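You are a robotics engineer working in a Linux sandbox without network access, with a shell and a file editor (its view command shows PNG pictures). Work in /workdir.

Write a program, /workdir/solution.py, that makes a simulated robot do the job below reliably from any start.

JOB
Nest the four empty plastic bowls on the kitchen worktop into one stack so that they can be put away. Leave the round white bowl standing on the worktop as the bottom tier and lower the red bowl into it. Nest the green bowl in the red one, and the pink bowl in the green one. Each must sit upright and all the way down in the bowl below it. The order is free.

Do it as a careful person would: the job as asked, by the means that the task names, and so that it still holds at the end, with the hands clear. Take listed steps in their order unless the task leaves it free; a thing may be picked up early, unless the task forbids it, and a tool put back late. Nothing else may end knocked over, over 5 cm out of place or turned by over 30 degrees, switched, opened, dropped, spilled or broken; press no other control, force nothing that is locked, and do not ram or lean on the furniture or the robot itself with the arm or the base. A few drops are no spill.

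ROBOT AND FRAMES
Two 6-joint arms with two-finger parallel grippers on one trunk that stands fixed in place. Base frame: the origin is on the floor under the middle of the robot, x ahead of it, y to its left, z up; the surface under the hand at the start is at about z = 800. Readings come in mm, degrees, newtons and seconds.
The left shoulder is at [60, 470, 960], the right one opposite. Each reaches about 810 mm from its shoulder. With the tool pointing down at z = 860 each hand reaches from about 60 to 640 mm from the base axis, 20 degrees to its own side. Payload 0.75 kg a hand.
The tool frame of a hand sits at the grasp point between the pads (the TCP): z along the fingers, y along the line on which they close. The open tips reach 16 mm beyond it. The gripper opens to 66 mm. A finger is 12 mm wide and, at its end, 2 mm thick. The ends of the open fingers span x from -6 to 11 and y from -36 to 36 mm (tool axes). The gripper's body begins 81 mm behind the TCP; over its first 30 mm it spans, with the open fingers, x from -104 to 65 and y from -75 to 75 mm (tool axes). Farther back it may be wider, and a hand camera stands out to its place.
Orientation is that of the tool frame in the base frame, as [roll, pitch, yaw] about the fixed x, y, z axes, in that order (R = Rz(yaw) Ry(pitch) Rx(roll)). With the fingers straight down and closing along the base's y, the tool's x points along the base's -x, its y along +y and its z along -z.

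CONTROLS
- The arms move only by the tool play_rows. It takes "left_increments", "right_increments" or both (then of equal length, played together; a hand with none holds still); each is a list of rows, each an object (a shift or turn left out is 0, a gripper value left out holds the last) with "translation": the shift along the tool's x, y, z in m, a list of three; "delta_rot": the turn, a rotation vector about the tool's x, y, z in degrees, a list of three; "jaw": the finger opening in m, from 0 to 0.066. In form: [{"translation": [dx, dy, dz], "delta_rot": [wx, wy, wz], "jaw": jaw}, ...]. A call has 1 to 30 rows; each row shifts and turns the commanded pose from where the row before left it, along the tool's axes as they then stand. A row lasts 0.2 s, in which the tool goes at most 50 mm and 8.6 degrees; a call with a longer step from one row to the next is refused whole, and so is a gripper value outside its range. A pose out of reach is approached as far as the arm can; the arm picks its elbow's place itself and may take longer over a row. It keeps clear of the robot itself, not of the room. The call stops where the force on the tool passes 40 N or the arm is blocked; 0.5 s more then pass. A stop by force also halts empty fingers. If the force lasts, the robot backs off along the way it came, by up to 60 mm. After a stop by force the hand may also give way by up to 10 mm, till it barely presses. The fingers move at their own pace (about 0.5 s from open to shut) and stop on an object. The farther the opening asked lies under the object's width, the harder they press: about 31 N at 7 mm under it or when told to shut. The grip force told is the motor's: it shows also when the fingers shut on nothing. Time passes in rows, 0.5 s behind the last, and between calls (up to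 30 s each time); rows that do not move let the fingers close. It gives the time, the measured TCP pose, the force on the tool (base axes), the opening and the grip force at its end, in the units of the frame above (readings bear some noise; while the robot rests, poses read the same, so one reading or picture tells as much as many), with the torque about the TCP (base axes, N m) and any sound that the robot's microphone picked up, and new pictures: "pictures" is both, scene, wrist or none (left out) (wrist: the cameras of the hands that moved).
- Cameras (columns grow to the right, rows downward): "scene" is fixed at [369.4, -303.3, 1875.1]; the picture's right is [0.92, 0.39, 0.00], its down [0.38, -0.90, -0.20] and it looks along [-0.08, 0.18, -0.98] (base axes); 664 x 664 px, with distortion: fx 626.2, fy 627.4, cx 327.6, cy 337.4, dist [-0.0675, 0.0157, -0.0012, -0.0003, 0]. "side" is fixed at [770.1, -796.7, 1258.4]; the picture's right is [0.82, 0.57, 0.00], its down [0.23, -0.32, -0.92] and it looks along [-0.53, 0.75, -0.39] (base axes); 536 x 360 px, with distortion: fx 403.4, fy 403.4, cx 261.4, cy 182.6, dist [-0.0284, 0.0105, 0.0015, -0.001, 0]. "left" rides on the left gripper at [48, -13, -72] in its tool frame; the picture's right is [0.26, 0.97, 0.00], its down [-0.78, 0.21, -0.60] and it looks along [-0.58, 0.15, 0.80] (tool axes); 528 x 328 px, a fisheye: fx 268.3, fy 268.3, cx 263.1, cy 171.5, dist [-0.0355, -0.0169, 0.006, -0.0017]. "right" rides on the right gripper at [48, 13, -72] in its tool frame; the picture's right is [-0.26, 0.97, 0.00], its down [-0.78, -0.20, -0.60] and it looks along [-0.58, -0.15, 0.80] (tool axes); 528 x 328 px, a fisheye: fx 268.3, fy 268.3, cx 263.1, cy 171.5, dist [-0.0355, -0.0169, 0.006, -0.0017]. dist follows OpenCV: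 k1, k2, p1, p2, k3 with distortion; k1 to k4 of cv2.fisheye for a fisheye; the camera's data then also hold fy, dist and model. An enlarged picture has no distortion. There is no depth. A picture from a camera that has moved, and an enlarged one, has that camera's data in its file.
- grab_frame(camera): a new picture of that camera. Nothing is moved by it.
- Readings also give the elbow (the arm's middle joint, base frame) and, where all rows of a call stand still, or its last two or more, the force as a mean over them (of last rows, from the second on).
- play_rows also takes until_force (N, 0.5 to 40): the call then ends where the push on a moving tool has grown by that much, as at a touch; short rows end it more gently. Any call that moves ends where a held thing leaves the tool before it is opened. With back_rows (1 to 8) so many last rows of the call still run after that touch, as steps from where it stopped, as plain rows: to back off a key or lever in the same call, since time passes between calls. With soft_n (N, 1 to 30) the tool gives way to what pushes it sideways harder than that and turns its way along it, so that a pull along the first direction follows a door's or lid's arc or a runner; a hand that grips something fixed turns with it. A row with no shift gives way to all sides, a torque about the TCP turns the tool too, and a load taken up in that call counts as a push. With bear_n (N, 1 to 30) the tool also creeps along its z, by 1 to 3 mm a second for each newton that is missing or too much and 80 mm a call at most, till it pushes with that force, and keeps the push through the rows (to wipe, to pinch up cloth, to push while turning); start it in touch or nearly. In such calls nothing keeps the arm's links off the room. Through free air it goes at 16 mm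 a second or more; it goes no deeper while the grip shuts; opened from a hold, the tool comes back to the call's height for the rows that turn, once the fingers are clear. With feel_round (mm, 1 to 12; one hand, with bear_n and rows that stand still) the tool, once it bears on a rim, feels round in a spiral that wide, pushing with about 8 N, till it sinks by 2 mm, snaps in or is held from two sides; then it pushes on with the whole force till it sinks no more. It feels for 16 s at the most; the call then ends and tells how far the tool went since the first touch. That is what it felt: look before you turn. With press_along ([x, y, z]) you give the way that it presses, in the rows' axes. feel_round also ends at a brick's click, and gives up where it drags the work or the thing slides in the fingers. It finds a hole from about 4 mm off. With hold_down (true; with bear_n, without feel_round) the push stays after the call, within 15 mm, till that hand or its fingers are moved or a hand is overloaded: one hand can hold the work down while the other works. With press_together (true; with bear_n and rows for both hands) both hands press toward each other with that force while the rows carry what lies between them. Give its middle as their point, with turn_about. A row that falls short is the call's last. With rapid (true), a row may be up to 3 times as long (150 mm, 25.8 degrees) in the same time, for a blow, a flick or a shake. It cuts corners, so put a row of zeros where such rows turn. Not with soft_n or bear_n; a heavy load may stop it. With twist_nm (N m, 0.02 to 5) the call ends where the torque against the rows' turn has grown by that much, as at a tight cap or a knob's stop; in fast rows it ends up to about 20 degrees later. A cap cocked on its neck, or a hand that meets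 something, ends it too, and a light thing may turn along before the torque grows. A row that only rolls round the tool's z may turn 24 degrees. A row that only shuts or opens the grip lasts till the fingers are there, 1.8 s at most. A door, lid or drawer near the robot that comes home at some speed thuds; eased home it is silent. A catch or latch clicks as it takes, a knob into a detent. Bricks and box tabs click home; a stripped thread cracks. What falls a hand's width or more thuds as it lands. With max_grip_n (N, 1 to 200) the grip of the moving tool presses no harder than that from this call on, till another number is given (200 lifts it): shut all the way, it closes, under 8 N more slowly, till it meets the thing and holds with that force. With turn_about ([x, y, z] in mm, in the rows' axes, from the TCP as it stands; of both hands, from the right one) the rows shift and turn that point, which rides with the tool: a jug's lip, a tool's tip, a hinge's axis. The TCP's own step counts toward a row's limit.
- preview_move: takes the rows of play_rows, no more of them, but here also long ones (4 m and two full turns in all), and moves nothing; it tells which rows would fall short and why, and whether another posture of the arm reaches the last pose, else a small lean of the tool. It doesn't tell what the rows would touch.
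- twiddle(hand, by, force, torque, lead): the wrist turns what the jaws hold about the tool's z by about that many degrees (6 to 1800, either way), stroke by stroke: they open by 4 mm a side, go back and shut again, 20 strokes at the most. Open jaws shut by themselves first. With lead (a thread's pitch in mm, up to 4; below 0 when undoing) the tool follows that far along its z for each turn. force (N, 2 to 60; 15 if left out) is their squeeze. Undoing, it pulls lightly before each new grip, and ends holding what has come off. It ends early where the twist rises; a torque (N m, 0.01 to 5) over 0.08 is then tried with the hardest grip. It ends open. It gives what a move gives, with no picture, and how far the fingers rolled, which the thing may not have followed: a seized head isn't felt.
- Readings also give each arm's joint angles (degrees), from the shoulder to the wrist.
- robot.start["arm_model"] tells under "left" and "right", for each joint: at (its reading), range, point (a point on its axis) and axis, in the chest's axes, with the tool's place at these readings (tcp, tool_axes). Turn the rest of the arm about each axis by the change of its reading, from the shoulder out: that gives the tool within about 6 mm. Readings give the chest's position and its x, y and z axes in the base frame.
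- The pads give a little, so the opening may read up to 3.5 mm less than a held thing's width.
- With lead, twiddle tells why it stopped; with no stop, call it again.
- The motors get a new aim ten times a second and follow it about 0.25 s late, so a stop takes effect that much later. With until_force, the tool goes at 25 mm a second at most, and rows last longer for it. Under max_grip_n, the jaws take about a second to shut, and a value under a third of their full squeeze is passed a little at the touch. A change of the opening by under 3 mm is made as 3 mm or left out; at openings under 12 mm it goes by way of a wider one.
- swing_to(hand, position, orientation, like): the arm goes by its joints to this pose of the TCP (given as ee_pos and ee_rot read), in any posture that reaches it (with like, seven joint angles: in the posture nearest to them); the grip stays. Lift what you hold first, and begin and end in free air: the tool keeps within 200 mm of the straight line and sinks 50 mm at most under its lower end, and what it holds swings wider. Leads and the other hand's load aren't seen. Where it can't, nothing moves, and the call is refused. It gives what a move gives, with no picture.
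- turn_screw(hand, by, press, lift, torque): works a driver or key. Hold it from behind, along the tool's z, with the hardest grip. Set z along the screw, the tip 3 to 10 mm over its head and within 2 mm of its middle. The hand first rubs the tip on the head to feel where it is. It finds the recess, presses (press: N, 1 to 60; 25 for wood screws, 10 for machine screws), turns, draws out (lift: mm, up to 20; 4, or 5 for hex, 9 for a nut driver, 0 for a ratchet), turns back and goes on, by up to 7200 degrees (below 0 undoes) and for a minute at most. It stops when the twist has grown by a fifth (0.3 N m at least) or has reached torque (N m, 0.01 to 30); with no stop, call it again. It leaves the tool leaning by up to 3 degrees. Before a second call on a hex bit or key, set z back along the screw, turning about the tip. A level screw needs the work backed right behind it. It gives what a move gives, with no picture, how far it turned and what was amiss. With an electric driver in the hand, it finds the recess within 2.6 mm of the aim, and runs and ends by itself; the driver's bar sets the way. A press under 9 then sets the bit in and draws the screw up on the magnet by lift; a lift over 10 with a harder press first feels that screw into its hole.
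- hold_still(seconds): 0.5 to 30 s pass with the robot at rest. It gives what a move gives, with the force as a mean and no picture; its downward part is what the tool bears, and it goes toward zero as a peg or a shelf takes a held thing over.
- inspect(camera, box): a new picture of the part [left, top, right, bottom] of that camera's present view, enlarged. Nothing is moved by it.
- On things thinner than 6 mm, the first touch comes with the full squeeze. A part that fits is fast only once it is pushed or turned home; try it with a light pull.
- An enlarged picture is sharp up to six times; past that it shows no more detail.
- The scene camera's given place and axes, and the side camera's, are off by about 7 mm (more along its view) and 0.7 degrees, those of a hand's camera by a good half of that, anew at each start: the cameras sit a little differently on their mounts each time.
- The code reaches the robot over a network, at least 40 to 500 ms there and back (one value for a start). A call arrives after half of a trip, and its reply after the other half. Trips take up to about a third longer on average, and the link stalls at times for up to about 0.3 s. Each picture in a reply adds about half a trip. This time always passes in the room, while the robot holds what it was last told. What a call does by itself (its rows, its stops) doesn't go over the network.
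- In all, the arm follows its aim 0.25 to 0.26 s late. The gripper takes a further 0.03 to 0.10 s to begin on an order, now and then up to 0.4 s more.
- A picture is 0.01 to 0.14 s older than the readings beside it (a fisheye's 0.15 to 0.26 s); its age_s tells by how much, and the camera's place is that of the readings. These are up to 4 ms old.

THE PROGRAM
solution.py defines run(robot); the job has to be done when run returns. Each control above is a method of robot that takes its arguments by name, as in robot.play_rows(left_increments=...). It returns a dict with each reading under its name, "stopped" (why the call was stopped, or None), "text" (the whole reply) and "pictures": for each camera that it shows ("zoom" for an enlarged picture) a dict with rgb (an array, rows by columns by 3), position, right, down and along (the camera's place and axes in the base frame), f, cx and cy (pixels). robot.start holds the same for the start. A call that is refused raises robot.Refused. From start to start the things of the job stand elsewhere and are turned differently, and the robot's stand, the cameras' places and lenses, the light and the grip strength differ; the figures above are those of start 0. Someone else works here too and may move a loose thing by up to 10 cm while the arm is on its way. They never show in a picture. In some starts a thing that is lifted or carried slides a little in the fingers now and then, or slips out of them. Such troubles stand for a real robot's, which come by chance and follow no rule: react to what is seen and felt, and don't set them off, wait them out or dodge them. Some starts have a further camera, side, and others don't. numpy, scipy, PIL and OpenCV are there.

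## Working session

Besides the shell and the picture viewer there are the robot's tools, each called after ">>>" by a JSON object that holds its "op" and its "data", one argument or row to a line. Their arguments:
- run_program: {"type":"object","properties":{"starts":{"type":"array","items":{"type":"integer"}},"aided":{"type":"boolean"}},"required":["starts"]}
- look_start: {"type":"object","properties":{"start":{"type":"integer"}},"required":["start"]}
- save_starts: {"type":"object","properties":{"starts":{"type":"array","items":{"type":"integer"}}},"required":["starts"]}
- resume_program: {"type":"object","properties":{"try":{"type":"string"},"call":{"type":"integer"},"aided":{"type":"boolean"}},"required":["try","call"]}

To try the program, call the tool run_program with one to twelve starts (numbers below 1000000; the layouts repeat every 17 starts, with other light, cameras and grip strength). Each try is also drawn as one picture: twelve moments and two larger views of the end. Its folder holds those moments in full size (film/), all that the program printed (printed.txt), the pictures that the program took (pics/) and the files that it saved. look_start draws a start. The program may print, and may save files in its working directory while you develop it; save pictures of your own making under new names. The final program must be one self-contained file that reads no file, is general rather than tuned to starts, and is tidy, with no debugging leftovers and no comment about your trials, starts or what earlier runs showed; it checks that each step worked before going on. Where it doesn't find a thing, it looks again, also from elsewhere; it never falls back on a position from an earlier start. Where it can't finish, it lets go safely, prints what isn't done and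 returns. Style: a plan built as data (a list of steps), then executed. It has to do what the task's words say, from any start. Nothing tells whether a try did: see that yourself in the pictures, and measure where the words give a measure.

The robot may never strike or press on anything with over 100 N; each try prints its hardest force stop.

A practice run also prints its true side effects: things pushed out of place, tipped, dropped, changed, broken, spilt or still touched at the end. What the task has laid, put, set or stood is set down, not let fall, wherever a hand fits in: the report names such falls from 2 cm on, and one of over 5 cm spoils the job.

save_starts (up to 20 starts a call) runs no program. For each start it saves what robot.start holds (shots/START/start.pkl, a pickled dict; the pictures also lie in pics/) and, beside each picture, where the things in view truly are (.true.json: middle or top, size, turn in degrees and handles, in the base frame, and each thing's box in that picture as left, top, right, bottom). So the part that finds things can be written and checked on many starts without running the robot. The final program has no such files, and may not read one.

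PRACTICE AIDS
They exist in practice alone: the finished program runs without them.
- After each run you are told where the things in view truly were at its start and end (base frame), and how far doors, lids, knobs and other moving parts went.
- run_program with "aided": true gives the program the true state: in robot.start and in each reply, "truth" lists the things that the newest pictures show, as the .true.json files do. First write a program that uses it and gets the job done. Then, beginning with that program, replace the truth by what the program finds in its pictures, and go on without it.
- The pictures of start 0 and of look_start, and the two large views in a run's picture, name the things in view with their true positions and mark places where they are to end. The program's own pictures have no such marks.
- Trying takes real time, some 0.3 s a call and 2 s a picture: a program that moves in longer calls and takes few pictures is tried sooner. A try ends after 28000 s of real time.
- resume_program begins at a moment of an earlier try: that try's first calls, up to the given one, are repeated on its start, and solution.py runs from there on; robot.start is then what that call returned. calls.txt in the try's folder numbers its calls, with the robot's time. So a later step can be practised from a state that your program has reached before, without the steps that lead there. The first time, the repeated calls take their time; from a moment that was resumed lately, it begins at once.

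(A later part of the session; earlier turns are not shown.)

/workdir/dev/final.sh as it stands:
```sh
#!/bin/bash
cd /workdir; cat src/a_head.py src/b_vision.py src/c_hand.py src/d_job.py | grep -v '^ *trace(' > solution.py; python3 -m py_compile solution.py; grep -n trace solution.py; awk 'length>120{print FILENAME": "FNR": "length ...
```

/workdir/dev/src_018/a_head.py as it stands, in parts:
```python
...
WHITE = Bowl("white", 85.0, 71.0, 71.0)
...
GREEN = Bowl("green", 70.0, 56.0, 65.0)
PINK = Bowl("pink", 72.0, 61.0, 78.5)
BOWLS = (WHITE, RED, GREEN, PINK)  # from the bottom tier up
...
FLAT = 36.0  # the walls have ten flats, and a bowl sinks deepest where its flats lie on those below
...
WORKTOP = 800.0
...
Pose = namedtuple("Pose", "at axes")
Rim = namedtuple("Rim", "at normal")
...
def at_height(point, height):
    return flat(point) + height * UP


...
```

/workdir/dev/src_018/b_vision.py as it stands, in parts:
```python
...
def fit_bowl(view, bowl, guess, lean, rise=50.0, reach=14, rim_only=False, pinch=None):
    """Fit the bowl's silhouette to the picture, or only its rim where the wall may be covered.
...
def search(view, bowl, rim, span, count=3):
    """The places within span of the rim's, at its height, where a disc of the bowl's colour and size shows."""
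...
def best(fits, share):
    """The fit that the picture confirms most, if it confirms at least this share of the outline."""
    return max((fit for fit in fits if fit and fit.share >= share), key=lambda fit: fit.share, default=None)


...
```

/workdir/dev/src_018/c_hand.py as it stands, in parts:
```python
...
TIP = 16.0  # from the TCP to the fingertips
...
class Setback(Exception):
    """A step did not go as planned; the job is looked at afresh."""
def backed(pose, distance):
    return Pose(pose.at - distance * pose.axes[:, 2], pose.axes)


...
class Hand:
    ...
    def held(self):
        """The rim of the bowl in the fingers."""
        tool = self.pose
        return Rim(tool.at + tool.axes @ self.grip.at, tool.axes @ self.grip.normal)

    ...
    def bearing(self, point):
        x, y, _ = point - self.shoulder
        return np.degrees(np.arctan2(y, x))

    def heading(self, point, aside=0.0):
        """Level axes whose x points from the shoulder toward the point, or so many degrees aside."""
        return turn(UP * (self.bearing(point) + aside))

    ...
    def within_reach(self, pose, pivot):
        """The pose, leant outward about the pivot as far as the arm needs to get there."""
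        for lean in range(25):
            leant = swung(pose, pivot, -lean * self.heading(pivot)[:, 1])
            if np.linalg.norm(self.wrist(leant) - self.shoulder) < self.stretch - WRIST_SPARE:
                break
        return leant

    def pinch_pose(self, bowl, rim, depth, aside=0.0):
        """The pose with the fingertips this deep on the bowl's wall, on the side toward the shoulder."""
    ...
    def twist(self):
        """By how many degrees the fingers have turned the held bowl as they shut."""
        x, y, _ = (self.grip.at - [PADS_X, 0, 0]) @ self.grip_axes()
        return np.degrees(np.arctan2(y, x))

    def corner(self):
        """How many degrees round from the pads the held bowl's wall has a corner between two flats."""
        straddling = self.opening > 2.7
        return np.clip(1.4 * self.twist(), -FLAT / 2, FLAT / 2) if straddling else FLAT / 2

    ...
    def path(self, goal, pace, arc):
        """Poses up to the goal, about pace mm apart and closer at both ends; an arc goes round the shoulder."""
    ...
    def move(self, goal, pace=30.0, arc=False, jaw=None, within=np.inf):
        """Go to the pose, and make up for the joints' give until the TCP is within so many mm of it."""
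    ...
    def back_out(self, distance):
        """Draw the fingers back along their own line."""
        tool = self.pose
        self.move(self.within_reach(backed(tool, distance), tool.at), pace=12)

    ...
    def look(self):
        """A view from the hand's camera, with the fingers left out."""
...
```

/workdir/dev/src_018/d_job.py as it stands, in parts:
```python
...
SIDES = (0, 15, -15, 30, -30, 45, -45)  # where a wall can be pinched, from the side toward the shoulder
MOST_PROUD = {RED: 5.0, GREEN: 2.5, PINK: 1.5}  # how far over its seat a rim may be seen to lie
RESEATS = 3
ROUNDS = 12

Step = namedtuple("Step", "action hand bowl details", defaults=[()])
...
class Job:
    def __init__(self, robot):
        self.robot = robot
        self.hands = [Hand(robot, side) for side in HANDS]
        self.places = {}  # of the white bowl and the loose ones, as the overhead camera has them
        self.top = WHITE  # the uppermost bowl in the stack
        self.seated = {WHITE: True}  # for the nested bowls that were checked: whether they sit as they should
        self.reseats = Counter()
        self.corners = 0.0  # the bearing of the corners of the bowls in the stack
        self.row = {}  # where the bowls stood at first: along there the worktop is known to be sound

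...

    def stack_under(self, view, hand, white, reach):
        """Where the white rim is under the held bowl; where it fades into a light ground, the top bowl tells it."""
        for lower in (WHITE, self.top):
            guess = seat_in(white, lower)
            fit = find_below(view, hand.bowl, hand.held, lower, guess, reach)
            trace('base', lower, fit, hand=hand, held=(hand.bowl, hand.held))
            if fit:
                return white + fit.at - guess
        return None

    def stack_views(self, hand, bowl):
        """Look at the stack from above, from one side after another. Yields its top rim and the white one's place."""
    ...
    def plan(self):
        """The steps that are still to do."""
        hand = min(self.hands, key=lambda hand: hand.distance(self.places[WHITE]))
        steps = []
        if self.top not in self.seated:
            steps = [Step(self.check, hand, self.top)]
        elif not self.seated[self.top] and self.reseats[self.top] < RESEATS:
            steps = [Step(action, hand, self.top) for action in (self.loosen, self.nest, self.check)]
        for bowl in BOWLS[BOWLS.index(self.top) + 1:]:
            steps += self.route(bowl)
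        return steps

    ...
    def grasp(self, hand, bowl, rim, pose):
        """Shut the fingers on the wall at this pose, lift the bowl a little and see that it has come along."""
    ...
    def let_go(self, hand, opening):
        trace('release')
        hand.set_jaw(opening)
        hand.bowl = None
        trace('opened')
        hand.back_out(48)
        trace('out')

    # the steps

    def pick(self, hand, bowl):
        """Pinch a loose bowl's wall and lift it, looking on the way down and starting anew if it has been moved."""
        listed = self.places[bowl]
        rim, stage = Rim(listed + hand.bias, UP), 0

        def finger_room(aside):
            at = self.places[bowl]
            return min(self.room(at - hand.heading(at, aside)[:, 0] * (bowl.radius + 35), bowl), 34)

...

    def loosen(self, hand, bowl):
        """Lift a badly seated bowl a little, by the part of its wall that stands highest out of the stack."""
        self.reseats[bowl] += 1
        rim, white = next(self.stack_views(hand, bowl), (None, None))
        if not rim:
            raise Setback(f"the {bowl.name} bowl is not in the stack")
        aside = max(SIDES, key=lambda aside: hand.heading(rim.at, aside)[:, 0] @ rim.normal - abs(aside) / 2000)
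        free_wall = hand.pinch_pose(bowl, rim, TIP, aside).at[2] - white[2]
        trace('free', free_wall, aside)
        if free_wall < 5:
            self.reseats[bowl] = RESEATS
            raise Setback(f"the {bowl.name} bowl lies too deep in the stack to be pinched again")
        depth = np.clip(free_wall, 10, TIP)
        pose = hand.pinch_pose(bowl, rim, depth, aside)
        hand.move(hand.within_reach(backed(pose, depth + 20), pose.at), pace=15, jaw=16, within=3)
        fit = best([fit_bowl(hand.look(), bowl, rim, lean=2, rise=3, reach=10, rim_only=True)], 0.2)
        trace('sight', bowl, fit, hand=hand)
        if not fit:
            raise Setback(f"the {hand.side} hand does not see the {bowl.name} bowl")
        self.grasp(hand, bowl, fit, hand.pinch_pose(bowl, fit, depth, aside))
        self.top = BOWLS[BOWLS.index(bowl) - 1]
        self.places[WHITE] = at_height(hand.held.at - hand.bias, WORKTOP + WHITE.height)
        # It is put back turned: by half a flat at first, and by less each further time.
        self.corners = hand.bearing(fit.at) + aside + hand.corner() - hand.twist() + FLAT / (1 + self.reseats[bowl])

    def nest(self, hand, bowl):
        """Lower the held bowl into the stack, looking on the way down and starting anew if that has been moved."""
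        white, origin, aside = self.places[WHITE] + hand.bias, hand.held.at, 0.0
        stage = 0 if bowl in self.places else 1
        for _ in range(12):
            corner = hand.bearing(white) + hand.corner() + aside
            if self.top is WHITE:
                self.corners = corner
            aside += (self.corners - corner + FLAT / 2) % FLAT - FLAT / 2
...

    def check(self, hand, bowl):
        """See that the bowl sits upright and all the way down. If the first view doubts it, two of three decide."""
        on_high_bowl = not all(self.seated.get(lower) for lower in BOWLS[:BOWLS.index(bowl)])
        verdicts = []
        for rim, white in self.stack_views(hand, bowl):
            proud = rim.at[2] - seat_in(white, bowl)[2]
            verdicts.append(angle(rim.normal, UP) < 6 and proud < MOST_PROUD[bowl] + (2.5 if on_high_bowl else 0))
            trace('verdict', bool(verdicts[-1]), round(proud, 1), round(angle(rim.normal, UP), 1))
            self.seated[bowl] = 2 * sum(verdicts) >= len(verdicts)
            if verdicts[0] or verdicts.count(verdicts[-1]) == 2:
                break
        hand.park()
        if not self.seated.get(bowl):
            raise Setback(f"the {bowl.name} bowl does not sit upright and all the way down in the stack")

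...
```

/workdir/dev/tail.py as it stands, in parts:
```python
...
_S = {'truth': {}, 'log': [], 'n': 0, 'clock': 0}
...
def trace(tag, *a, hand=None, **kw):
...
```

```bash
cd /workdir && python3 - <<'EOF'
p="src/d_job.py"
s=open(p).read()
def sub(old,new):
    global s
    assert s.count(old)==1,(old,s.count(old))
    s=s.replace(old,new)
sub("RESEATS = 3\n", "RESEATS = 3  # for each bowl\nSTROKES = 2  # in all, since each draws the stack along by about a centimetre\n")
sub("        self.reseats = Counter()\n", "        self.reseats, self.strokes = Counter(), 0\n")
sub("""            steps = [Step(action, hand, self.top) for action in (self.loosen, self.nest, self.check)]
""","""            steps = [Step(self.reseat, hand, self.top), Step(self.check, hand, self.top)]
""")
a=s.index("    def loosen(self, hand, bowl):"); b=s.index("    def nest(self, hand, bowl):")
s=s[:a]+s[b:]
sub("""    def stack_under(self, view, hand, white, reach):""",
'''    def sight_closely(self, hand, bowl, rim):
        """The rim of the stack's top bowl, as the hand sees it from just above."""
        fit = best([fit_bowl(hand.look(), bowl, rim, lean=2, rise=3, reach=10, rim_only=True)], 0.2)
        trace('sight', bowl, fit, hand=hand)
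        if not fit:
            raise Setback(f"the {hand.side} hand does not see the {bowl.name} bowl")
        return Rim(fit.at, fit.normal)

    def stack_under(self, view, hand, white, reach):''')
sub("""    # the steps

""",'''    def loosen(self, hand, bowl, rim, depth, aside):
        """Lift the stack's top bowl a little."""
        pose = hand.pinch_pose(bowl, rim, depth, aside)
        hand.move(hand.within_reach(backed(pose, depth + 20), pose.at), pace=15, jaw=16, within=3)
        rim = self.sight_closely(hand, bowl, rim)
        self.grasp(hand, bowl, rim, hand.pinch_pose(bowl, rim, depth, aside))
        self.top = BOWLS[BOWLS.index(bowl) - 1]
        self.places[WHITE] = at_height(hand.held.at - hand.bias, WORKTOP + WHITE.height)
        # It is put back turned: by half a flat at first, and by less each further time.
        self.corners = hand.bearing(rim.at) + aside + hand.corner() - hand.twist() + FLAT / (1 + self.reseats[bowl])

    def stroke(self, hand, bowl, rim):
        """Turn the stack's top bowl to and fro with one pad on its inner wall, so that it finds the flats below."""
        opening, aside = 44.0, -20 * hand.inward  # from this side the stack is drawn along the worktop, not off it

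        def pad_to(depth, outward, turned, **manner):
            pose = hand.pinch_pose(bowl, rim, depth, aside + turned)
            at = pose.at - pose.axes[:, 1] * hand.inward * (opening / 2 + 1 + outward)
            hand.move(hand.within_reach(Pose(at, pose.axes), pose.at), **manner)
            trace('out', depth, outward, turned)

        self.strokes += 1
        pad_to(-15, -12, 0, pace=15, jaw=opening)
        pad_to(20, -12, 0, pace=8, within=3)
        rim = self.sight_closely(hand, bowl, rim)
        for depth, outward, turned in ((20, 2, 0), (14, 5, 14), (6, 9, -14), (6, -6, -14)):
            pad_to(depth, outward, turned, pace=4)
        hand.back_out(48)
        self.seated.pop(bowl)

    # the steps

''')
sub("""    def check(self, hand, bowl):""",'''    def reseat(self, hand, bowl):
        """Lift a badly seated bowl where its wall stands highest and nest it anew, or stroke it if it lies too deep."""
        self.reseats[bowl] += 1
        rim, white = next(self.stack_views(hand, bowl), (None, None))
        if not rim:
            raise Setback(f"the {bowl.name} bowl is not in the stack")
        aside = max(SIDES, key=lambda aside: hand.heading(rim.at, aside)[:, 0] @ rim.normal - abs(aside) / 2000)
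        free_wall = hand.pinch_pose(bowl, rim, TIP, aside).at[2] - white[2]
        trace('free', free_wall, aside)
        if free_wall >= 5:
            self.loosen(hand, bowl, rim, np.clip(free_wall, 10, TIP), aside)
            self.nest(hand, bowl)
        elif self.strokes < STROKES:
            self.stroke(hand, bowl, rim)
        else:
            self.reseats[bowl] = RESEATS
            raise Setback(f"the {bowl.name} bowl lies too deep in the stack to be pinched again")

    def check(self, hand, bowl):''')
open(p,"w").write(s)
EOF
cat > dev/faults3.py <<'EOF'


# forced: green's first release is about half a flat off
_nest = Job.nest
def nest(self, hand, bowl):
    if bowl is GREEN and not self.reseats[GREEN]:
        self.corners = _S['truth']['red'][2] + FLAT / 2
    _nest(self, hand, bowl)
Job.nest = nest
_route = Job.route
Job.route = lambda self, bowl: [] if bowl is PINK else _route(self, bowl)
EOF
cat > dev/high.py <<'EOF'
import sys,glob,re
for r in sys.argv[1:]:
  for d in sorted(glob.glob(f'/workdir/runs/{r}_start*'),key=lambda d:int(d.split('start')[1])):
    print('==',d.split('/')[-1]); on=False
    for l in open(d+'/trace.txt'):
        if 'STEP' in l and 'nest' in l and 'green' in l: on=True
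        if not on: continue
        T={k:(list(map(int,p.split())),int(t),int(y)) for k,p,t,y in re.findall(r'(\w)\[([-\d ]+)\]t(\d+)y(-?\d+)',l)}
        if '] out' in l or '] lifted' in l or '] shut' in l:
            g,rr,w=T['g'],T['r'],T['w']
            print('  ',l[11:l.index('|')].strip().ljust(22),f"g z{g[0][2]} t{g[1]} mis {(g[2]-rr[2]+18)%36-18:3d} | r z{rr[0][2]} t{rr[1]} | w {w[0][:2]} y{w[2]}")
        elif '] free' in l or 'STOPPED' in l or ('SETBACK' in l and 'does not sit' not in l): print('  ',l[11:100].strip())
        elif '] verdict' in l: print('     ',l[11:].strip())
EOF
cat src/a_head.py src/b_vision.py src/c_hand.py src/d_job.py dev/tail.py dev/faults3.py > solution.py && python3 -m py_compile solution.py && echo ok
```

```text
ok
```

>>> {"op": "run_program", "data": {
  "starts": [0,1,2,3,4,5,7,8,9,10,11,12],
  "aided": true
}}

```text
start 0: the program ran to its end; ended at 76 s after 51 calls; force stops 0; side effects: none; picture: runs/021_start0/film.png
truly, at the start (base frame, mm): soup bowl middle [414.0, -336.0, 830.0], turned -141.0 degrees; soup bowl middle [405.0, -100.0, 836.0], turned -90.0 degrees; dessert bowl middle [383.0, 89.0, 828.0], turned -85.0 degrees; coconut bowl middle [400.0, 250.0, 831.0], turned -90.0 degrees
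truly, at the end (base frame, mm): soup bowl middle [404.0, -102.0, 835.0], turned -110.0 degrees; soup bowl middle [404.0, -103.0, 836.0], turned -90.0 degrees; dessert bowl middle [404.0, -102.0, 837.0], turned -75.0 degrees; coconut bowl middle [400.0, 250.0, 831.0], turned -90.0 degrees
Not done: the pink bowl is not in the stack

start 1: the program ran to its end; ended at 106 s after 71 calls; force stops 0; side effects: none; picture: runs/021_start1/film.png
truly, at the start (base frame, mm): soup bowl middle [428.0, -360.0, 830.0], turned -151.0 degrees; soup bowl middle [405.0, -100.0, 836.0], turned -90.0 degrees; dessert bowl middle [400.0, 80.0, 828.0], turned -90.0 degrees; coconut bowl middle [400.0, 250.0, 831.0], turned -90.0 degrees
truly, at the end (base frame, mm): soup bowl middle [401.0, -113.0, 834.0], turned -123.0 degrees; soup bowl middle [402.0, -111.0, 836.0], turned -89.0 degrees; dessert bowl middle [401.0, -113.0, 836.0], turned -56.0 degrees; coconut bowl middle [400.0, 250.0, 831.0], turned -90.0 degrees
Setback: the green bowl does not sit upright and all the way down in the stack
Not done: the pink bowl is not in the stack

start 2: the program ran to its end; ended at 117 s after 76 calls; force stops 0; side effects: none; picture: runs/021_start2/film.png
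truly, at the start (base frame, mm): soup bowl middle [474.0, -374.0, 830.0], turned -171.0 degrees; soup bowl middle [466.0, -142.0, 836.0], turned 21.0 degrees; dessert bowl middle [436.0, 61.0, 828.0], turned -88.0 degrees; coconut bowl middle [455.0, 315.0, 831.0], turned -85.0 degrees
truly, at the end (base frame, mm): soup bowl middle [466.0, -152.0, 834.0], turned -163.0 degrees; soup bowl middle [466.0, -150.0, 836.0], turned 16.0 degrees; dessert bowl middle [466.0, -152.0, 836.0], turned -130.0 degrees; coconut bowl middle [455.0, 315.0, 831.0], turned -85.0 degrees
Setback: the green bowl does not sit upright and all the way down in the stack
Not done: the pink bowl is not in the stack

start 3: the program ran to its end; ended at 115 s after 82 calls; force stops 0; side effects: none; picture: runs/021_start3/film.png
truly, at the start (base frame, mm): soup bowl middle [500.0, -401.0, 830.0], turned -83.0 degrees; soup bowl middle [587.0, -120.0, 836.0], turned -103.0 degrees; dessert bowl middle [450.0, 80.0, 828.0], turned -90.0 degrees; coconut bowl middle [446.0, 316.0, 831.0], turned -179.0 degrees
truly, at the end (base frame, mm): soup bowl middle [575.0, -120.0, 834.0], turned -61.0 degrees; soup bowl middle [576.0, -120.0, 836.0], turned -97.0 degrees; dessert bowl middle [574.0, -120.0, 836.0], turned -98.0 degrees; coconut bowl middle [446.0, 316.0, 831.0], turned -179.0 degrees
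Setback: the green bowl does not sit upright and all the way down in the stack
Not done: the pink bowl is not in the stack

start 4: the program ran to its end; ended at 126 s after 81 calls; force stops 0; side effects: none; picture: runs/021_start4/film.png
truly, at the start (base frame, mm): soup bowl middle [521.0, -333.0, 830.0], turned -89.0 degrees; soup bowl middle [536.0, -150.0, 836.0], turned -84.0 degrees; dessert bowl middle [496.0, 51.0, 828.0], turned 117.0 degrees; coconut bowl middle [501.0, 293.0, 831.0], turned -117.0 degrees
truly, at the end (base frame, mm): soup bowl middle [536.0, -154.0, 834.0], turned -51.0 degrees; soup bowl middle [534.0, -154.0, 836.0], turned -86.0 degrees; dessert bowl middle [536.0, -154.0, 836.0], turned 87.0 degrees; coconut bowl middle [501.0, 293.0, 831.0], turned -117.0 degrees
Setback: the green bowl does not sit upright and all the way down in the stack
Not done: the pink bowl is not in the stack

start 5: the program ran to its end; ended at 134 s after 97 calls; force stops 0; side effects: none; picture: runs/021_start5/film.png
truly, at the start (base frame, mm): soup bowl middle [536.0, -328.0, 830.0], turned -94.0 degrees; soup bowl middle [455.0, -100.0, 836.0], turned -90.0 degrees; dessert bowl middle [450.0, 80.0, 828.0], turned -90.0 degrees; coconut bowl middle [453.0, 275.0, 831.0], turned -80.0 degrees
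truly, at the end (base frame, mm): soup bowl middle [453.0, -113.0, 834.0], turned -89.0 degrees; soup bowl middle [453.0, -111.0, 836.0], turned -87.0 degrees; dessert bowl middle [454.0, -114.0, 836.0], turned -123.0 degrees; coconut bowl middle [453.0, 275.0, 831.0], turned -80.0 degrees
Setback: the green bowl does not sit upright and all the way down in the stack
Not done: the pink bowl is not in the stack

start 7: the program ran to its end; ended at 81 s after 54 calls; force stops 0; side effects: none; picture: runs/021_start7/film.png
truly, at the start (base frame, mm): soup bowl middle [489.0, -299.0, 830.0], turned 110.0 degrees; soup bowl middle [455.0, -100.0, 836.0], turned -90.0 degrees; dessert bowl middle [442.0, 92.0, 828.0], turned -105.0 degrees; coconut bowl middle [457.0, 291.0, 831.0], turned 94.0 degrees
truly, at the end (base frame, mm): soup bowl middle [451.0, -102.0, 834.0], turned 131.0 degrees; soup bowl middle [451.0, -102.0, 836.0], turned -88.0 degrees; dessert bowl middle [451.0, -102.0, 836.0], turned -114.0 degrees; coconut bowl middle [457.0, 291.0, 831.0], turned 94.0 degrees
Not done: the pink bowl is not in the stack

start 8: the program ran to its end; ended at 104 s after 68 calls; force stops 0; side effects: none; picture: runs/021_start8/film.png
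truly, at the start (base frame, mm): soup bowl middle [510.0, -305.0, 830.0], turned -163.0 degrees; soup bowl middle [403.0, -67.0, 836.0], turned -82.0 degrees; dessert bowl middle [389.0, 125.0, 828.0], turned -165.0 degrees; coconut bowl middle [401.0, 332.0, 831.0], turned -165.0 degrees
truly, at the end (base frame, mm): soup bowl middle [399.0, -75.0, 834.0], turned -153.0 degrees; soup bowl middle [400.0, -73.0, 836.0], turned -82.0 degrees; dessert bowl middle [399.0, -75.0, 836.0], turned 170.0 degrees; coconut bowl middle [401.0, 332.0, 831.0], turned -165.0 degrees
Setback: the green bowl does not sit upright and all the way down in the stack
Not done: the pink bowl is not in the stack

start 9: the program ran to its end; ended at 130 s after 84 calls; force stops 0; side effects: none; picture: runs/021_start9/film.png
truly, at the start (base frame, mm): soup bowl middle [527.0, -357.0, 830.0], turned 59.0 degrees; soup bowl middle [455.0, -100.0, 836.0], turned -90.0 degrees; dessert bowl middle [450.0, 80.0, 828.0], turned -90.0 degrees; coconut bowl middle [446.0, 262.0, 831.0], turned -72.0 degrees
truly, at the end (base frame, mm): soup bowl middle [446.0, -112.0, 834.0], turned 87.0 degrees; soup bowl middle [448.0, -110.0, 836.0], turned -91.0 degrees; dessert bowl middle [446.0, -112.0, 839.0], turned -75.0 degrees; coconut bowl middle [446.0, 262.0, 831.0], turned -72.0 degrees
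Setback: the green bowl does not sit upright and all the way down in the stack
Not done: the pink bowl is not in the stack

start 10: the program ran to its end; ended at 118 s after 80 calls; force stops 1, the hardest at 40 N; side effects: none; picture: runs/021_start10/film.png
truly, at the start (base frame, mm): soup bowl middle [530.0, -306.0, 830.0], turned 13.0 degrees; soup bowl middle [526.0, -80.0, 836.0], turned 94.0 degrees; dessert bowl middle [517.0, 121.0, 828.0], turned -1.0 degrees; coconut bowl middle [502.0, 322.0, 831.0], turned -74.0 degrees; saucepan middle [232.0, -968.0, 948.0], turned -140.0 degrees; back burner knob middle [70.0, -748.0, 823.0], turned to 0.0 degrees (shut 0.0, open 160.0); rice cooker lever middle [604.0, -950.0, 868.0], slid to -0.0 (shut 0.0, open 18.0); front burner knob middle [-60.0, -748.0, 823.0], turned to 0.0 degrees (shut 0.0, open 160.0); oil bottle cap middle [750.0, -828.0, 991.0], turned -90.0 degrees
truly, at the end (base frame, mm): soup bowl middle [519.0, -80.0, 834.0], turned 19.0 degrees; soup bowl middle [518.0, -80.0, 836.0], turned 95.0 degrees; dessert bowl middle [519.0, -80.0, 836.0], turned 54.0 degrees; coconut bowl middle [502.0, 322.0, 831.0], turned -74.0 degrees
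truly, parts that move: back burner knob turns from 0 (shut) to 160 (open) degrees: 0 at the start, 0 to 0 on the way, 0 at the end; rice cooker lever slides from 0 (shut) to 18 (open) mm: -0 at the start, -0 to -0 on the way, -0 at the end; front burner knob turns from 0 (shut) to 160 (open) degrees: 0 at the start, 0 to 0 on the way, 0 at the end
Setback: the green bowl does not sit upright and all the way down in the stack
Not done: the pink bowl is not in the stack

start 11: the program ran to its end; ended at 91 s after 51 calls; force stops 0; side effects: none; picture: runs/021_start11/film.png
truly, at the start (base frame, mm): soup bowl middle [405.0, -305.0, 830.0], turned 122.0 degrees; soup bowl middle [405.0, -100.0, 836.0], turned -90.0 degrees; dessert bowl middle [400.0, 80.0, 828.0], turned -90.0 degrees; coconut bowl middle [395.0, 277.0, 831.0], turned 167.0 degrees
truly, at the end (base frame, mm): soup bowl middle [401.0, -100.0, 834.0], turned 131.0 degrees; soup bowl middle [401.0, -102.0, 836.0], turned -88.0 degrees; dessert bowl middle [401.0, -100.0, 837.0], turned -77.0 degrees; coconut bowl middle [395.0, 277.0, 831.0], turned 167.0 degrees
Not done: the pink bowl is not in the stack

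start 12: the program ran to its end; ended at 154 s after 100 calls; force stops 0; side effects: none; picture: runs/021_start12/film.png
truly, at the start (base frame, mm): soup bowl middle [555.0, -281.0, 830.0], turned -86.0 degrees; soup bowl middle [557.0, -81.0, 836.0], turned 85.0 degrees; dessert bowl middle [508.0, 131.0, 828.0], turned -92.0 degrees; coconut bowl middle [495.0, 388.0, 831.0], turned -162.0 degrees; saucepan middle [232.0, -968.0, 948.0], turned -140.0 degrees; back burner knob middle [70.0, -748.0, 823.0], turned to 0.0 degrees (shut 0.0, open 160.0); rice cooker lever middle [603.0, -950.0, 868.0], slid to -0.0 (shut 0.0, open 18.0); oil bottle cap middle [750.0, -828.0, 991.0], turned -90.0 degrees; front burner knob middle [-60.0, -748.0, 823.0], turned to 0.0 degrees (shut 0.0, open 160.0)
truly, at the end (base frame, mm): soup bowl middle [550.0, -85.0, 834.0], turned -56.0 degrees; soup bowl middle [551.0, -82.0, 836.0], turned 89.0 degrees; dessert bowl middle [550.0, -85.0, 836.0], turned -128.0 degrees; coconut bowl middle [495.0, 388.0, 831.0], turned -162.0 degrees
truly, parts that move: back burner knob turns from 0 (shut) to 160 (open) degrees: 0 at the start, 0 to 0 on the way, 0 at the end; rice cooker lever slides from 0 (shut) to 18 (open) mm: -0 at the start, -0 to -0 on the way, -0 at the end; front burner knob turns from 0 (shut) to 160 (open) degrees: 0 at the start, 0 to 0 on the way, 0 at the end
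Setback: the green bowl does not sit upright and all the way down in the stack
Not done: the pink bowl is not in the stack
```

```bash
cd /workdir && python3 dev/high.py 021
```

```text
== 021_start0
   lifted                 g z952 t2 mis  13 | r z864 t2 | w [405, -102] y-90
   out                    g z865 t1 mis  -1 | r z864 t1 | w [404, -103] y-90
      verdict  True 0.2 4.1
== 021_start1
   lifted                 g z951 t1 mis  16 | r z863 t0 | w [404, -103] y-90
   out                    g z870 t6 mis -15 | r z863 t0 | w [404, -105] y-90
      verdict  False 4.3 5.2
      verdict  False 4.8 5.9
   free     3.362344964471731 0
   out      -15 -12 0     g z870 t6 mis -15 | r z863 t0 | w [404, -105] y-90
   out      20 -12 0      g z870 t6 mis -15 | r z863 t0 | w [404, -105] y-90
   out      20 2 0        g z870 t6 mis -15 | r z863 t0 | w [404, -105] y-90
   out      14 5 14       g z868 t5 mis  -8 | r z863 t0 | w [402, -109] y-88
   out      6 9 -14       g z864 t0 mis  -5 | r z863 t0 | w [402, -111] y-89
   out      6 -6 -14      g z864 t0 mis  -5 | r z863 t0 | w [402, -111] y-89
      verdict  True -1.8 2.1
== 021_start2
   lifted                 g z951 t1 mis  -4 | r z863 t0 | w [466, -141] y22
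   out                    g z872 t11 mis  15 | r z863 t0 | w [462, -143] y22
      verdict  False 6.4 10.4
      verdict  False 6.4 9.9
   free     12.014781975192705 0
   shut     2.1           g z871 t12 mis   7 | r z863 t0 | w [470, -147] y15
   out                    g z864 t0 mis  -3 | r z863 t0 | w [466, -150] y16
      verdict  True -0.8 2.3
== 021_start3
   lifted                 g z954 t1 mis   3 | r z863 t0 | w [582, -122] y-102
   out                    g z874 t15 mis -17 | r z863 t0 | w [578, -123] y-101
      verdict  False 7.1 14.2
      verdict  False 7.0 13.3
   free     17.36787963449342 -15
   shut     2.2           g z874 t15 mis -13 | r z863 t0 | w [579, -117] y-95
   out                    g z864 t0 mis  -1 | r z863 t0 | w [576, -120] y-97
      verdict  True -1.6 1.9
== 021_start4
   lifted                 g z950 t1 mis -15 | r z863 t0 | w [534, -152] y-85
   out                    g z871 t10 mis  10 | r z863 t0 | w [532, -154] y-85
      verdict  False 4.9 10.2
      verdict  False 4.7 9.3
   free     10.046294057383989 0
   shut     3.8           g z872 t10 mis   7 | r z863 t0 | w [535, -154] y-87
   out                    g z864 t0 mis  -6 | r z863 t0 | w [534, -154] y-86
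      verdict  True -0.8 2.0
== 021_start5
   lifted                 g z951 t1 mis -14 | r z863 t0 | w [453, -106] y-87
   out                    g z872 t8 mis -17 | r z863 t0 | w [451, -107] y-86
      verdict  False 5.6 7.8
      verdict  False 5.6 7.7
   free     8.702967805546905 0
   shut     3.4           g z872 t8 mis -17 | r z863 t0 | w [456, -110] y-88
   out                    g z864 t0 mis   2 | r z863 t0 | w [453, -111] y-87
      verdict  True -0.0 1.6
== 021_start7
   lifted                 g z952 t0 mis  14 | r z863 t0 | w [452, -102] y-88
   out                    g z864 t0 mis   7 | r z863 t0 | w [451, -102] y-88
      verdict  True -0.6 1.3
== 021_start8
   lifted                 g z952 t1 mis  13 | r z863 t0 | w [401, -68] y-79
   out                    g z867 t1 mis  16 | r z863 t0 | w [400, -67] y-79
      verdict  False 2.6 0.1
      verdict  False 2.6 1.2
   free     -4.397897033052232 0
   out      -15 -12 0     g z867 t1 mis  16 | r z863 t0 | w [400, -67] y-79
   out      20 -12 0      g z867 t1 mis  16 | r z863 t0 | w [400, -67] y-79
   out      20 2 0        g z867 t1 mis  15 | r z863 t0 | w [400, -67] y-79
   out      14 5 14       g z867 t0 mis  13 | r z863 t0 | w [400, -67] y-78
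   out      6 9 -14       g z865 t1 mis   0 | r z863 t0 | w [400, -73] y-82
   out      6 -6 -14      g z864 t0 mis  -1 | r z863 t0 | w [400, -73] y-82
      verdict  True -1.3 1.3
== 021_start9
   lifted                 g z952 t1 mis  11 | r z863 t0 | w [453, -101] y-87
   out                    g z870 t5 mis -17 | r z863 t0 | w [453, -101] y-87
      verdict  False 3.9 2.5
      verdict  False 4.3 4.0
   free     -0.2307311776755796 0
   out      -15 -12 0     g z870 t5 mis -17 | r z863 t0 | w [453, -101] y-87
   out      20 -12 0      g z870 t5 mis -17 | r z863 t0 | w [453, -101] y-87
   out      20 2 0        g z870 t4 mis -16 | r z863 t0 | w [451, -103] y-87
   out      14 5 14       g z867 t1 mis -14 | r z863 t0 | w [450, -105] y-86
   out      6 9 -14       g z867 t1 mis -18 | r z863 t0 | w [448, -110] y-90
   out      6 -6 -14      g z867 t1 mis -18 | r z863 t0 | w [448, -110] y-91
      verdict  True 1.3 0.9
== 021_start10
   lifted                 g z956 t0 mis -16 | r z863 t0 | w [522, -81] y96
   40 stopped in row 3 (left hand): the force on the tool passed its limit at 40 N (the read
   out                    g z873 t13 mis -17 | r z863 t0 | w [516, -79] y95
      verdict  False 6.1 13.1
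      verdict  False 7.5 14.3
   free     12.091053377904814 -45
   shut     4.0           g z874 t14 mis -18 | r z863 t0 | w [518, -79] y95
   out                    g z864 t0 mis  -1 | r z863 t0 | w [518, -80] y95
      verdict  True -0.8 1.9
== 021_start11
   lifted                 g z951 t0 mis  14 | r z863 t0 | w [401, -101] y-87
   out                    g z866 t1 mis  11 | r z863 t0 | w [401, -102] y-88
      verdict  True -0.4 1.7
== 021_start12
   lifted                 g z951 t1 mis  -1 | r z863 t0 | w [552, -81] y89
   out                    g z872 t8 mis -18 | r z863 t0 | w [552, -81] y89
      verdict  False 6.0 7.9
      verdict  False 6.2 8.8
   free     8.797813617254405 0
   shut     4.1           g z872 t8 mis  17 | r z863 t1 | w [553, -81] y89
   out                    g z864 t0 mis   0 | r z863 t0 | w [551, -82] y89
      verdict  True -0.7 1.3
```

```bash
cd /workdir && cat > dev/verd.py <<'EOF'
import sys,glob,re,os
import numpy as np
from collections import defaultdict
A=defaultdict(list); U=defaultdict(list)
for r in sys.argv[1:]:
  for d in sorted(glob.glob(f'/workdir/runs/{r}_start*')):
    if not os.path.exists(d+'/trace.txt'): continue
    L=open(d+'/trace.txt').read().split('\n'); last=None; seq=defaultdict(list)
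    for l in L:
        m=re.search(r'\] after +\w (red|green|pink) ',l)
        if m: last=m[1]
        m=re.search(r'\] after +\w white .* rel \[(.*?)\]( true \[(.*?)\])?',l)
        if m:
            seat={'red':-7,'green':-6,'pink':7.5}[last]
            pr=float(m[1].split()[2])-seat
            if m[3]: A[last].append((float(m[3].split()[2])-seat,pr))
            else: seq[last].append(pr)
    for k,v in seq.items(): U[k].append(v[-1])
for k in ('green','pink','red'):
    a=np.array(A[k]); print(k)
    for t in sorted(set(np.round(a[:,0]))):
        x=np.sort(a[np.round(a[:,0])==t,1]); print('  true',t,len(x),'min/med/max',x[0].round(1),np.median(x).round(1),x[-4:].round(1))
    u=np.sort(U[k]); print('  unaided last',len(u),np.median(u).round(1),u[-8:].round(1))
EOF
python3 dev/verd.py 014 015 016 017 019 020 021
```

```text
green
  true -2.0 19 min/med/max -1.8 -0.8 [-0.5 -0.5 -0.5  0. ]
  true -0.0 4 min/med/max -0.4 0.1 [-0.4 -0.1  0.2  0.2]
  true 2.0 6 min/med/max 1.3 1.8 [1.7 1.9 2.6 2.6]
  true 4.0 12 min/med/max 3.3 4.0 [4.3 4.3 4.4 4.8]
  true 6.0 13 min/med/max 4.7 5.8 [6.2 6.4 6.4 6.5]
  true 8.0 10 min/med/max 4.8 6.8 [7.1 7.1 7.2 7.5]
  true 10.0 1 min/med/max 9.2 9.2 [9.2]
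  unaided last 36 -1.0 [-0.5 -0.4 -0.3 -0.3 -0.3 -0.1  1.   1.7]
pink
  true -0.0 12 min/med/max -1.6 -1.0 [-0.7 -0.7 -0.6  0. ]
  true 2.0 5 min/med/max 0.9 1.4 [0.9 1.4 2.  2.4]
  true 10.0 3 min/med/max 5.5 6.2 [5.5 6.2 7. ]
  unaided last 36 -1.2 [-0.9 -0.8 -0.8 -0.7 -0.7 -0.7  0.3  0.4]
red
  true -1.0 32 min/med/max -2.1 -0.6 [0.3 0.4 0.5 2.3]
  true 0.0 1 min/med/max 1.4 1.4 [1.4]
  unaided last 36 -0.7 [-0.1  0.2  0.3  0.3  0.3  0.4  1.1  1.3]
```

```bash
cd /workdir && python3 - <<'EOF'
p="src/d_job.py"
s=open(p).read()
def sub(old,new):
    global s
    assert s.count(old)==1,(old,s.count(old))
    s=s.replace(old,new)
sub("GREEN: 2.5, PINK","GREEN: 0.8, PINK")
sub("((20, 2, 0), (14, 5, 14), (6, 9, -14), (6, -6, -14))","((20, 2, 0), (14, 7, 16), (6, 12, -16), (6, -4, -16))")
sub("""        self.strokes += 1
""","""        if not self.strokes:
            self.corners += FLAT / 2  # so far it has to turn to sink
        self.strokes += 1
""")
open(p,"w").write(s)
EOF
sed -i '/^_route/d;/^Job.route/d' dev/faults3.py
sed -i "s/        if not on: continue/        if 'STEP' in l and 'pink' in l: on=False\n        if not on: continue/" dev/high.py
cat src/a_head.py src/b_vision.py src/c_hand.py src/d_job.py dev/tail.py dev/faults3.py > solution.py && python3 -m py_compile solution.py && echo ok
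```

```text
ok
```

>>> {"op": "run_program", "data": {
  "starts": [1,8,9,11,13,14,15,16,18,22,25,26],
  "aided": true
}}

```text
start 1: the program ran to its end; ended at 141 s after 96 calls; force stops 0; side effects: none; picture: runs/022_start1/film.png
truly, at the start (base frame, mm): soup bowl middle [428.0, -360.0, 830.0], turned -151.0 degrees; soup bowl middle [405.0, -100.0, 836.0], turned -90.0 degrees; dessert bowl middle [400.0, 80.0, 828.0], turned -90.0 degrees; coconut bowl middle [400.0, 250.0, 831.0], turned -90.0 degrees
truly, at the end (base frame, mm): soup bowl middle [400.0, -111.0, 834.0], turned -118.0 degrees; soup bowl middle [401.0, -112.0, 836.0], turned -86.0 degrees; dessert bowl middle [400.0, -111.0, 836.0], turned -49.0 degrees; coconut bowl middle [400.0, -111.0, 848.0], turned -121.0 degrees
Setback: the green bowl does not sit upright and all the way down in the stack
The four bowls are nested.

start 8: the program ran to its end; ended at 226 s after 162 calls; force stops 0; side effects: none; picture: runs/022_start8/film.png
truly, at the start (base frame, mm): soup bowl middle [510.0, -305.0, 830.0], turned -163.0 degrees; soup bowl middle [403.0, -67.0, 836.0], turned -82.0 degrees; dessert bowl middle [389.0, 125.0, 828.0], turned -165.0 degrees; coconut bowl middle [401.0, 332.0, 831.0], turned -165.0 degrees
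truly, at the end (base frame, mm): soup bowl middle [389.0, -83.0, 834.0], turned -173.0 degrees; soup bowl middle [389.0, -84.0, 836.0], turned -99.0 degrees; dessert bowl middle [389.0, -82.0, 837.0], turned 178.0 degrees; coconut bowl middle [389.0, -83.0, 849.0], turned -110.0 degrees
truly, parts that move: bike handlebar turns from -60 (shut) to 60 (open) degrees: -42 at the start, -42 to -42 on the way, -42 at the end
Setback: the green bowl does not sit upright and all the way down in the stack
Setback: the pink bowl does not sit upright and all the way down in the stack
Setback: the pink bowl does not sit upright and all the way down in the stack
Setback: the pink bowl does not sit upright and all the way down in the stack
The four bowls are nested.

start 9: the program ran to its end; ended at 152 s after 100 calls; force stops 0; side effects: none; picture: runs/022_start9/film.png
truly, at the start (base frame, mm): soup bowl middle [527.0, -357.0, 830.0], turned 59.0 degrees; soup bowl middle [455.0, -100.0, 836.0], turned -90.0 degrees; dessert bowl middle [450.0, 80.0, 828.0], turned -90.0 degrees; coconut bowl middle [446.0, 262.0, 831.0], turned -72.0 degrees
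truly, at the end (base frame, mm): soup bowl middle [445.0, -110.0, 834.0], turned 93.0 degrees; soup bowl middle [446.0, -112.0, 836.0], turned -86.0 degrees; dessert bowl middle [445.0, -110.0, 836.0], turned -56.0 degrees; coconut bowl middle [445.0, -110.0, 848.0], turned -128.0 degrees
Setback: the green bowl does not sit upright and all the way down in the stack
The four bowls are nested.

start 11: the program ran to its end; ended at 191 s after 116 calls; force stops 0; side effects: none; picture: runs/022_start11/film.png
truly, at the start (base frame, mm): soup bowl middle [405.0, -305.0, 830.0], turned 122.0 degrees; soup bowl middle [405.0, -100.0, 836.0], turned -90.0 degrees; dessert bowl middle [400.0, 80.0, 828.0], turned -90.0 degrees; coconut bowl middle [395.0, 277.0, 831.0], turned 167.0 degrees
truly, at the end (base frame, mm): soup bowl middle [397.0, -105.0, 834.0], turned 134.0 degrees; soup bowl middle [399.0, -106.0, 836.0], turned -83.0 degrees; dessert bowl middle [397.0, -105.0, 836.0], turned -79.0 degrees; coconut bowl middle [397.0, -105.0, 848.0], turned 137.0 degrees
Setback: the pink bowl does not sit upright and all the way down in the stack
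Setback: the pink bowl does not sit upright and all the way down in the stack
The four bowls are nested.

start 13: the program ran to its end; ended at 151 s after 107 calls; force stops 0; side effects: none; picture: runs/022_start13/film.png
truly, at the start (base frame, mm): soup bowl middle [465.0, -334.0, 830.0], turned -178.0 degrees; soup bowl middle [455.0, -150.0, 836.0], turned -90.0 degrees; dessert bowl middle [450.0, 30.0, 828.0], turned -90.0 degrees; coconut bowl middle [449.0, 266.0, 831.0], turned -53.0 degrees
truly, at the end (base frame, mm): soup bowl middle [445.0, -165.0, 834.0], turned -162.0 degrees; soup bowl middle [446.0, -163.0, 836.0], turned -90.0 degrees; dessert bowl middle [445.0, -165.0, 836.0], turned -90.0 degrees; coconut bowl middle [445.0, -165.0, 848.0], turned -90.0 degrees
truly, parts that move: bike handlebar turns from -60 (shut) to 60 (open) degrees: -42 at the start, -42 to -42 on the way, -42 at the end
Setback: the green bowl does not sit upright and all the way down in the stack
The four bowls are nested.

start 14: the program ran to its end; ended at 143 s after 98 calls; force stops 0; side effects: none; picture: runs/022_start14/film.png
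truly, at the start (base frame, mm): soup bowl middle [475.0, -329.0, 830.0], turned 86.0 degrees; soup bowl middle [405.0, -100.0, 836.0], turned -90.0 degrees; dessert bowl middle [400.0, 80.0, 828.0], turned -90.0 degrees; coconut bowl middle [391.0, 265.0, 831.0], turned -177.0 degrees; steel fork middle [725.0, -100.0, 889.0], turned -178.0 degrees
truly, at the end (base frame, mm): soup bowl middle [402.0, -103.0, 834.0], turned 91.0 degrees; soup bowl middle [404.0, -103.0, 836.0], turned -90.0 degrees; dessert bowl middle [402.0, -103.0, 836.0], turned -87.0 degrees; coconut bowl middle [402.0, -103.0, 848.0], turned 165.0 degrees
Setback: the green bowl does not sit upright and all the way down in the stack
The four bowls are nested.

start 15: the program ran to its end; ended at 177 s after 115 calls; force stops 0; side effects: none; picture: runs/022_start15/film.png
truly, at the start (base frame, mm): soup bowl middle [496.0, -410.0, 830.0], turned -150.0 degrees; soup bowl middle [437.0, -146.0, 836.0], turned -91.0 degrees; dessert bowl middle [387.0, 29.0, 828.0], turned -88.0 degrees; coconut bowl middle [395.0, 304.0, 831.0], turned 170.0 degrees; steel fork middle [725.0, -150.0, 889.0], turned -178.0 degrees; rice paddle middle [760.0, -160.0, 899.0], turned 0.0 degrees
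truly, at the end (base frame, mm): soup bowl middle [431.0, -149.0, 834.0], turned -120.0 degrees; soup bowl middle [432.0, -148.0, 836.0], turned -88.0 degrees; dessert bowl middle [431.0, -150.0, 836.0], turned -86.0 degrees; coconut bowl middle [431.0, -150.0, 848.0], turned 130.0 degrees
truly, parts that move: bike handlebar turns from -60 (shut) to 60 (open) degrees: -42 at the start, -42 to -42 on the way, -42 at the end
Setback: the green bowl does not sit upright and all the way down in the stack
The four bowls are nested.

start 16: the program ran to its end; ended at 146 s after 101 calls; force stops 0; side effects: none; picture: runs/022_start16/film.png
truly, at the start (base frame, mm): soup bowl middle [507.0, -340.0, 830.0], turned -27.0 degrees; soup bowl middle [455.0, -100.0, 836.0], turned -90.0 degrees; dessert bowl middle [462.0, 131.0, 828.0], turned -5.0 degrees; coconut bowl middle [456.0, 309.0, 831.0], turned 97.0 degrees
truly, at the end (base frame, mm): soup bowl middle [445.0, -97.0, 834.0], turned -9.0 degrees; soup bowl middle [446.0, -97.0, 836.0], turned -80.0 degrees; dessert bowl middle [445.0, -97.0, 836.0], turned -5.0 degrees; coconut bowl middle [445.0, -97.0, 848.0], turned 67.0 degrees
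truly, parts that move: bike handlebar turns from -60 (shut) to 60 (open) degrees: -42 at the start, -42 to -42 on the way, -42 at the end
Setback: the green bowl does not sit upright and all the way down in the stack
The four bowls are nested.

start 18: the program ran to its end; ended at 132 s after 94 calls; force stops 0; side effects: none; picture: runs/022_start18/film.png
truly, at the start (base frame, mm): soup bowl middle [428.0, -360.0, 830.0], turned -151.0 degrees; soup bowl middle [405.0, -100.0, 836.0], turned -90.0 degrees; dessert bowl middle [400.0, 80.0, 828.0], turned -90.0 degrees; coconut bowl middle [400.0, 250.0, 831.0], turned -90.0 degrees
truly, at the end (base frame, mm): soup bowl middle [397.0, -107.0, 834.0], turned -119.0 degrees; soup bowl middle [398.0, -108.0, 836.0], turned -90.0 degrees; dessert bowl middle [397.0, -107.0, 836.0], turned -82.0 degrees; coconut bowl middle [397.0, -107.0, 848.0], turned -118.0 degrees
Setback: the green bowl does not sit upright and all the way down in the stack
The four bowls are nested.

start 22: the program ran to its end; ended at 185 s after 125 calls; force stops 2, the hardest at 40 N; side effects: none; picture: runs/022_start22/film.png
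truly, at the start (base frame, mm): soup bowl middle [536.0, -328.0, 830.0], turned -94.0 degrees; soup bowl middle [455.0, -100.0, 836.0], turned -90.0 degrees; dessert bowl middle [450.0, 80.0, 828.0], turned -90.0 degrees; coconut bowl middle [453.0, 275.0, 831.0], turned -80.0 degrees; saucepan middle [182.0, -968.0, 948.0], turned -140.0 degrees; oil bottle cap middle [700.0, -828.0, 991.0], turned -90.0 degrees; oil bottle middle [700.0, -828.0, 899.0], turned -90.0 degrees
truly, at the end (base frame, mm): soup bowl middle [444.0, -112.0, 834.0], turned -104.0 degrees; soup bowl middle [445.0, -111.0, 836.0], turned -103.0 degrees; dessert bowl middle [444.0, -112.0, 836.0], turned -72.0 degrees; coconut bowl middle [444.0, -112.0, 848.0], turned -72.0 degrees
Setback: the green bowl does not sit upright and all the way down in the stack
Setback: the pink bowl does not sit upright and all the way down in the stack
The four bowls are nested.

start 25: the program ran to its end; ended at 142 s after 90 calls; force stops 0; side effects: none; picture: runs/022_start25/film.png
truly, at the start (base frame, mm): soup bowl middle [510.0, -305.0, 830.0], turned -163.0 degrees; soup bowl middle [403.0, -67.0, 836.0], turned -82.0 degrees; dessert bowl middle [389.0, 125.0, 828.0], turned -165.0 degrees; coconut bowl middle [401.0, 332.0, 831.0], turned -165.0 degrees; saucepan middle [132.0, -968.0, 948.0], turned -140.0 degrees; oil bottle cap middle [650.0, -828.0, 991.0], turned -90.0 degrees; oil bottle middle [650.0, -828.0, 899.0], turned -90.0 degrees; rice cooker lid middle [640.0, -1005.0, 1013.0], turned to -0.0 degrees (shut 0.0, open 88.0)
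truly, at the end (base frame, mm): soup bowl middle [395.0, -80.0, 834.0], turned -155.0 degrees; soup bowl middle [397.0, -80.0, 836.0], turned -82.0 degrees; dessert bowl middle [395.0, -80.0, 836.0], turned 162.0 degrees; coconut bowl middle [395.0, -80.0, 848.0], turned 162.0 degrees
truly, parts that move: rice cooker lid turns from 0 (shut) to 88 (open) degrees: -0 at the start, -0 to -0 on the way, -0 at the end; bike handlebar turns from -60 (shut) to 60 (open) degrees: -42 at the start, -42 to -42 on the way, -42 at the end
Setback: the green bowl does not sit upright and all the way down in the stack
The four bowls are nested.

start 26: the program ran to its end; ended at 155 s after 109 calls; force stops 0; side effects: none; picture: runs/022_start26/film.png
truly, at the start (base frame, mm): soup bowl middle [527.0, -357.0, 830.0], turned 59.0 degrees; soup bowl middle [455.0, -100.0, 836.0], turned -90.0 degrees; dessert bowl middle [450.0, 80.0, 828.0], turned -90.0 degrees; coconut bowl middle [446.0, 262.0, 831.0], turned -72.0 degrees
truly, at the end (base frame, mm): soup bowl middle [447.0, -95.0, 834.0], turned 102.0 degrees; soup bowl middle [448.0, -97.0, 836.0], turned -81.0 degrees; dessert bowl middle [448.0, -95.0, 836.0], turned -77.0 degrees; coconut bowl middle [447.0, -94.0, 848.0], turned -113.0 degrees
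Setback: the green bowl does not sit upright and all the way down in the stack
The four bowls are nested.
```

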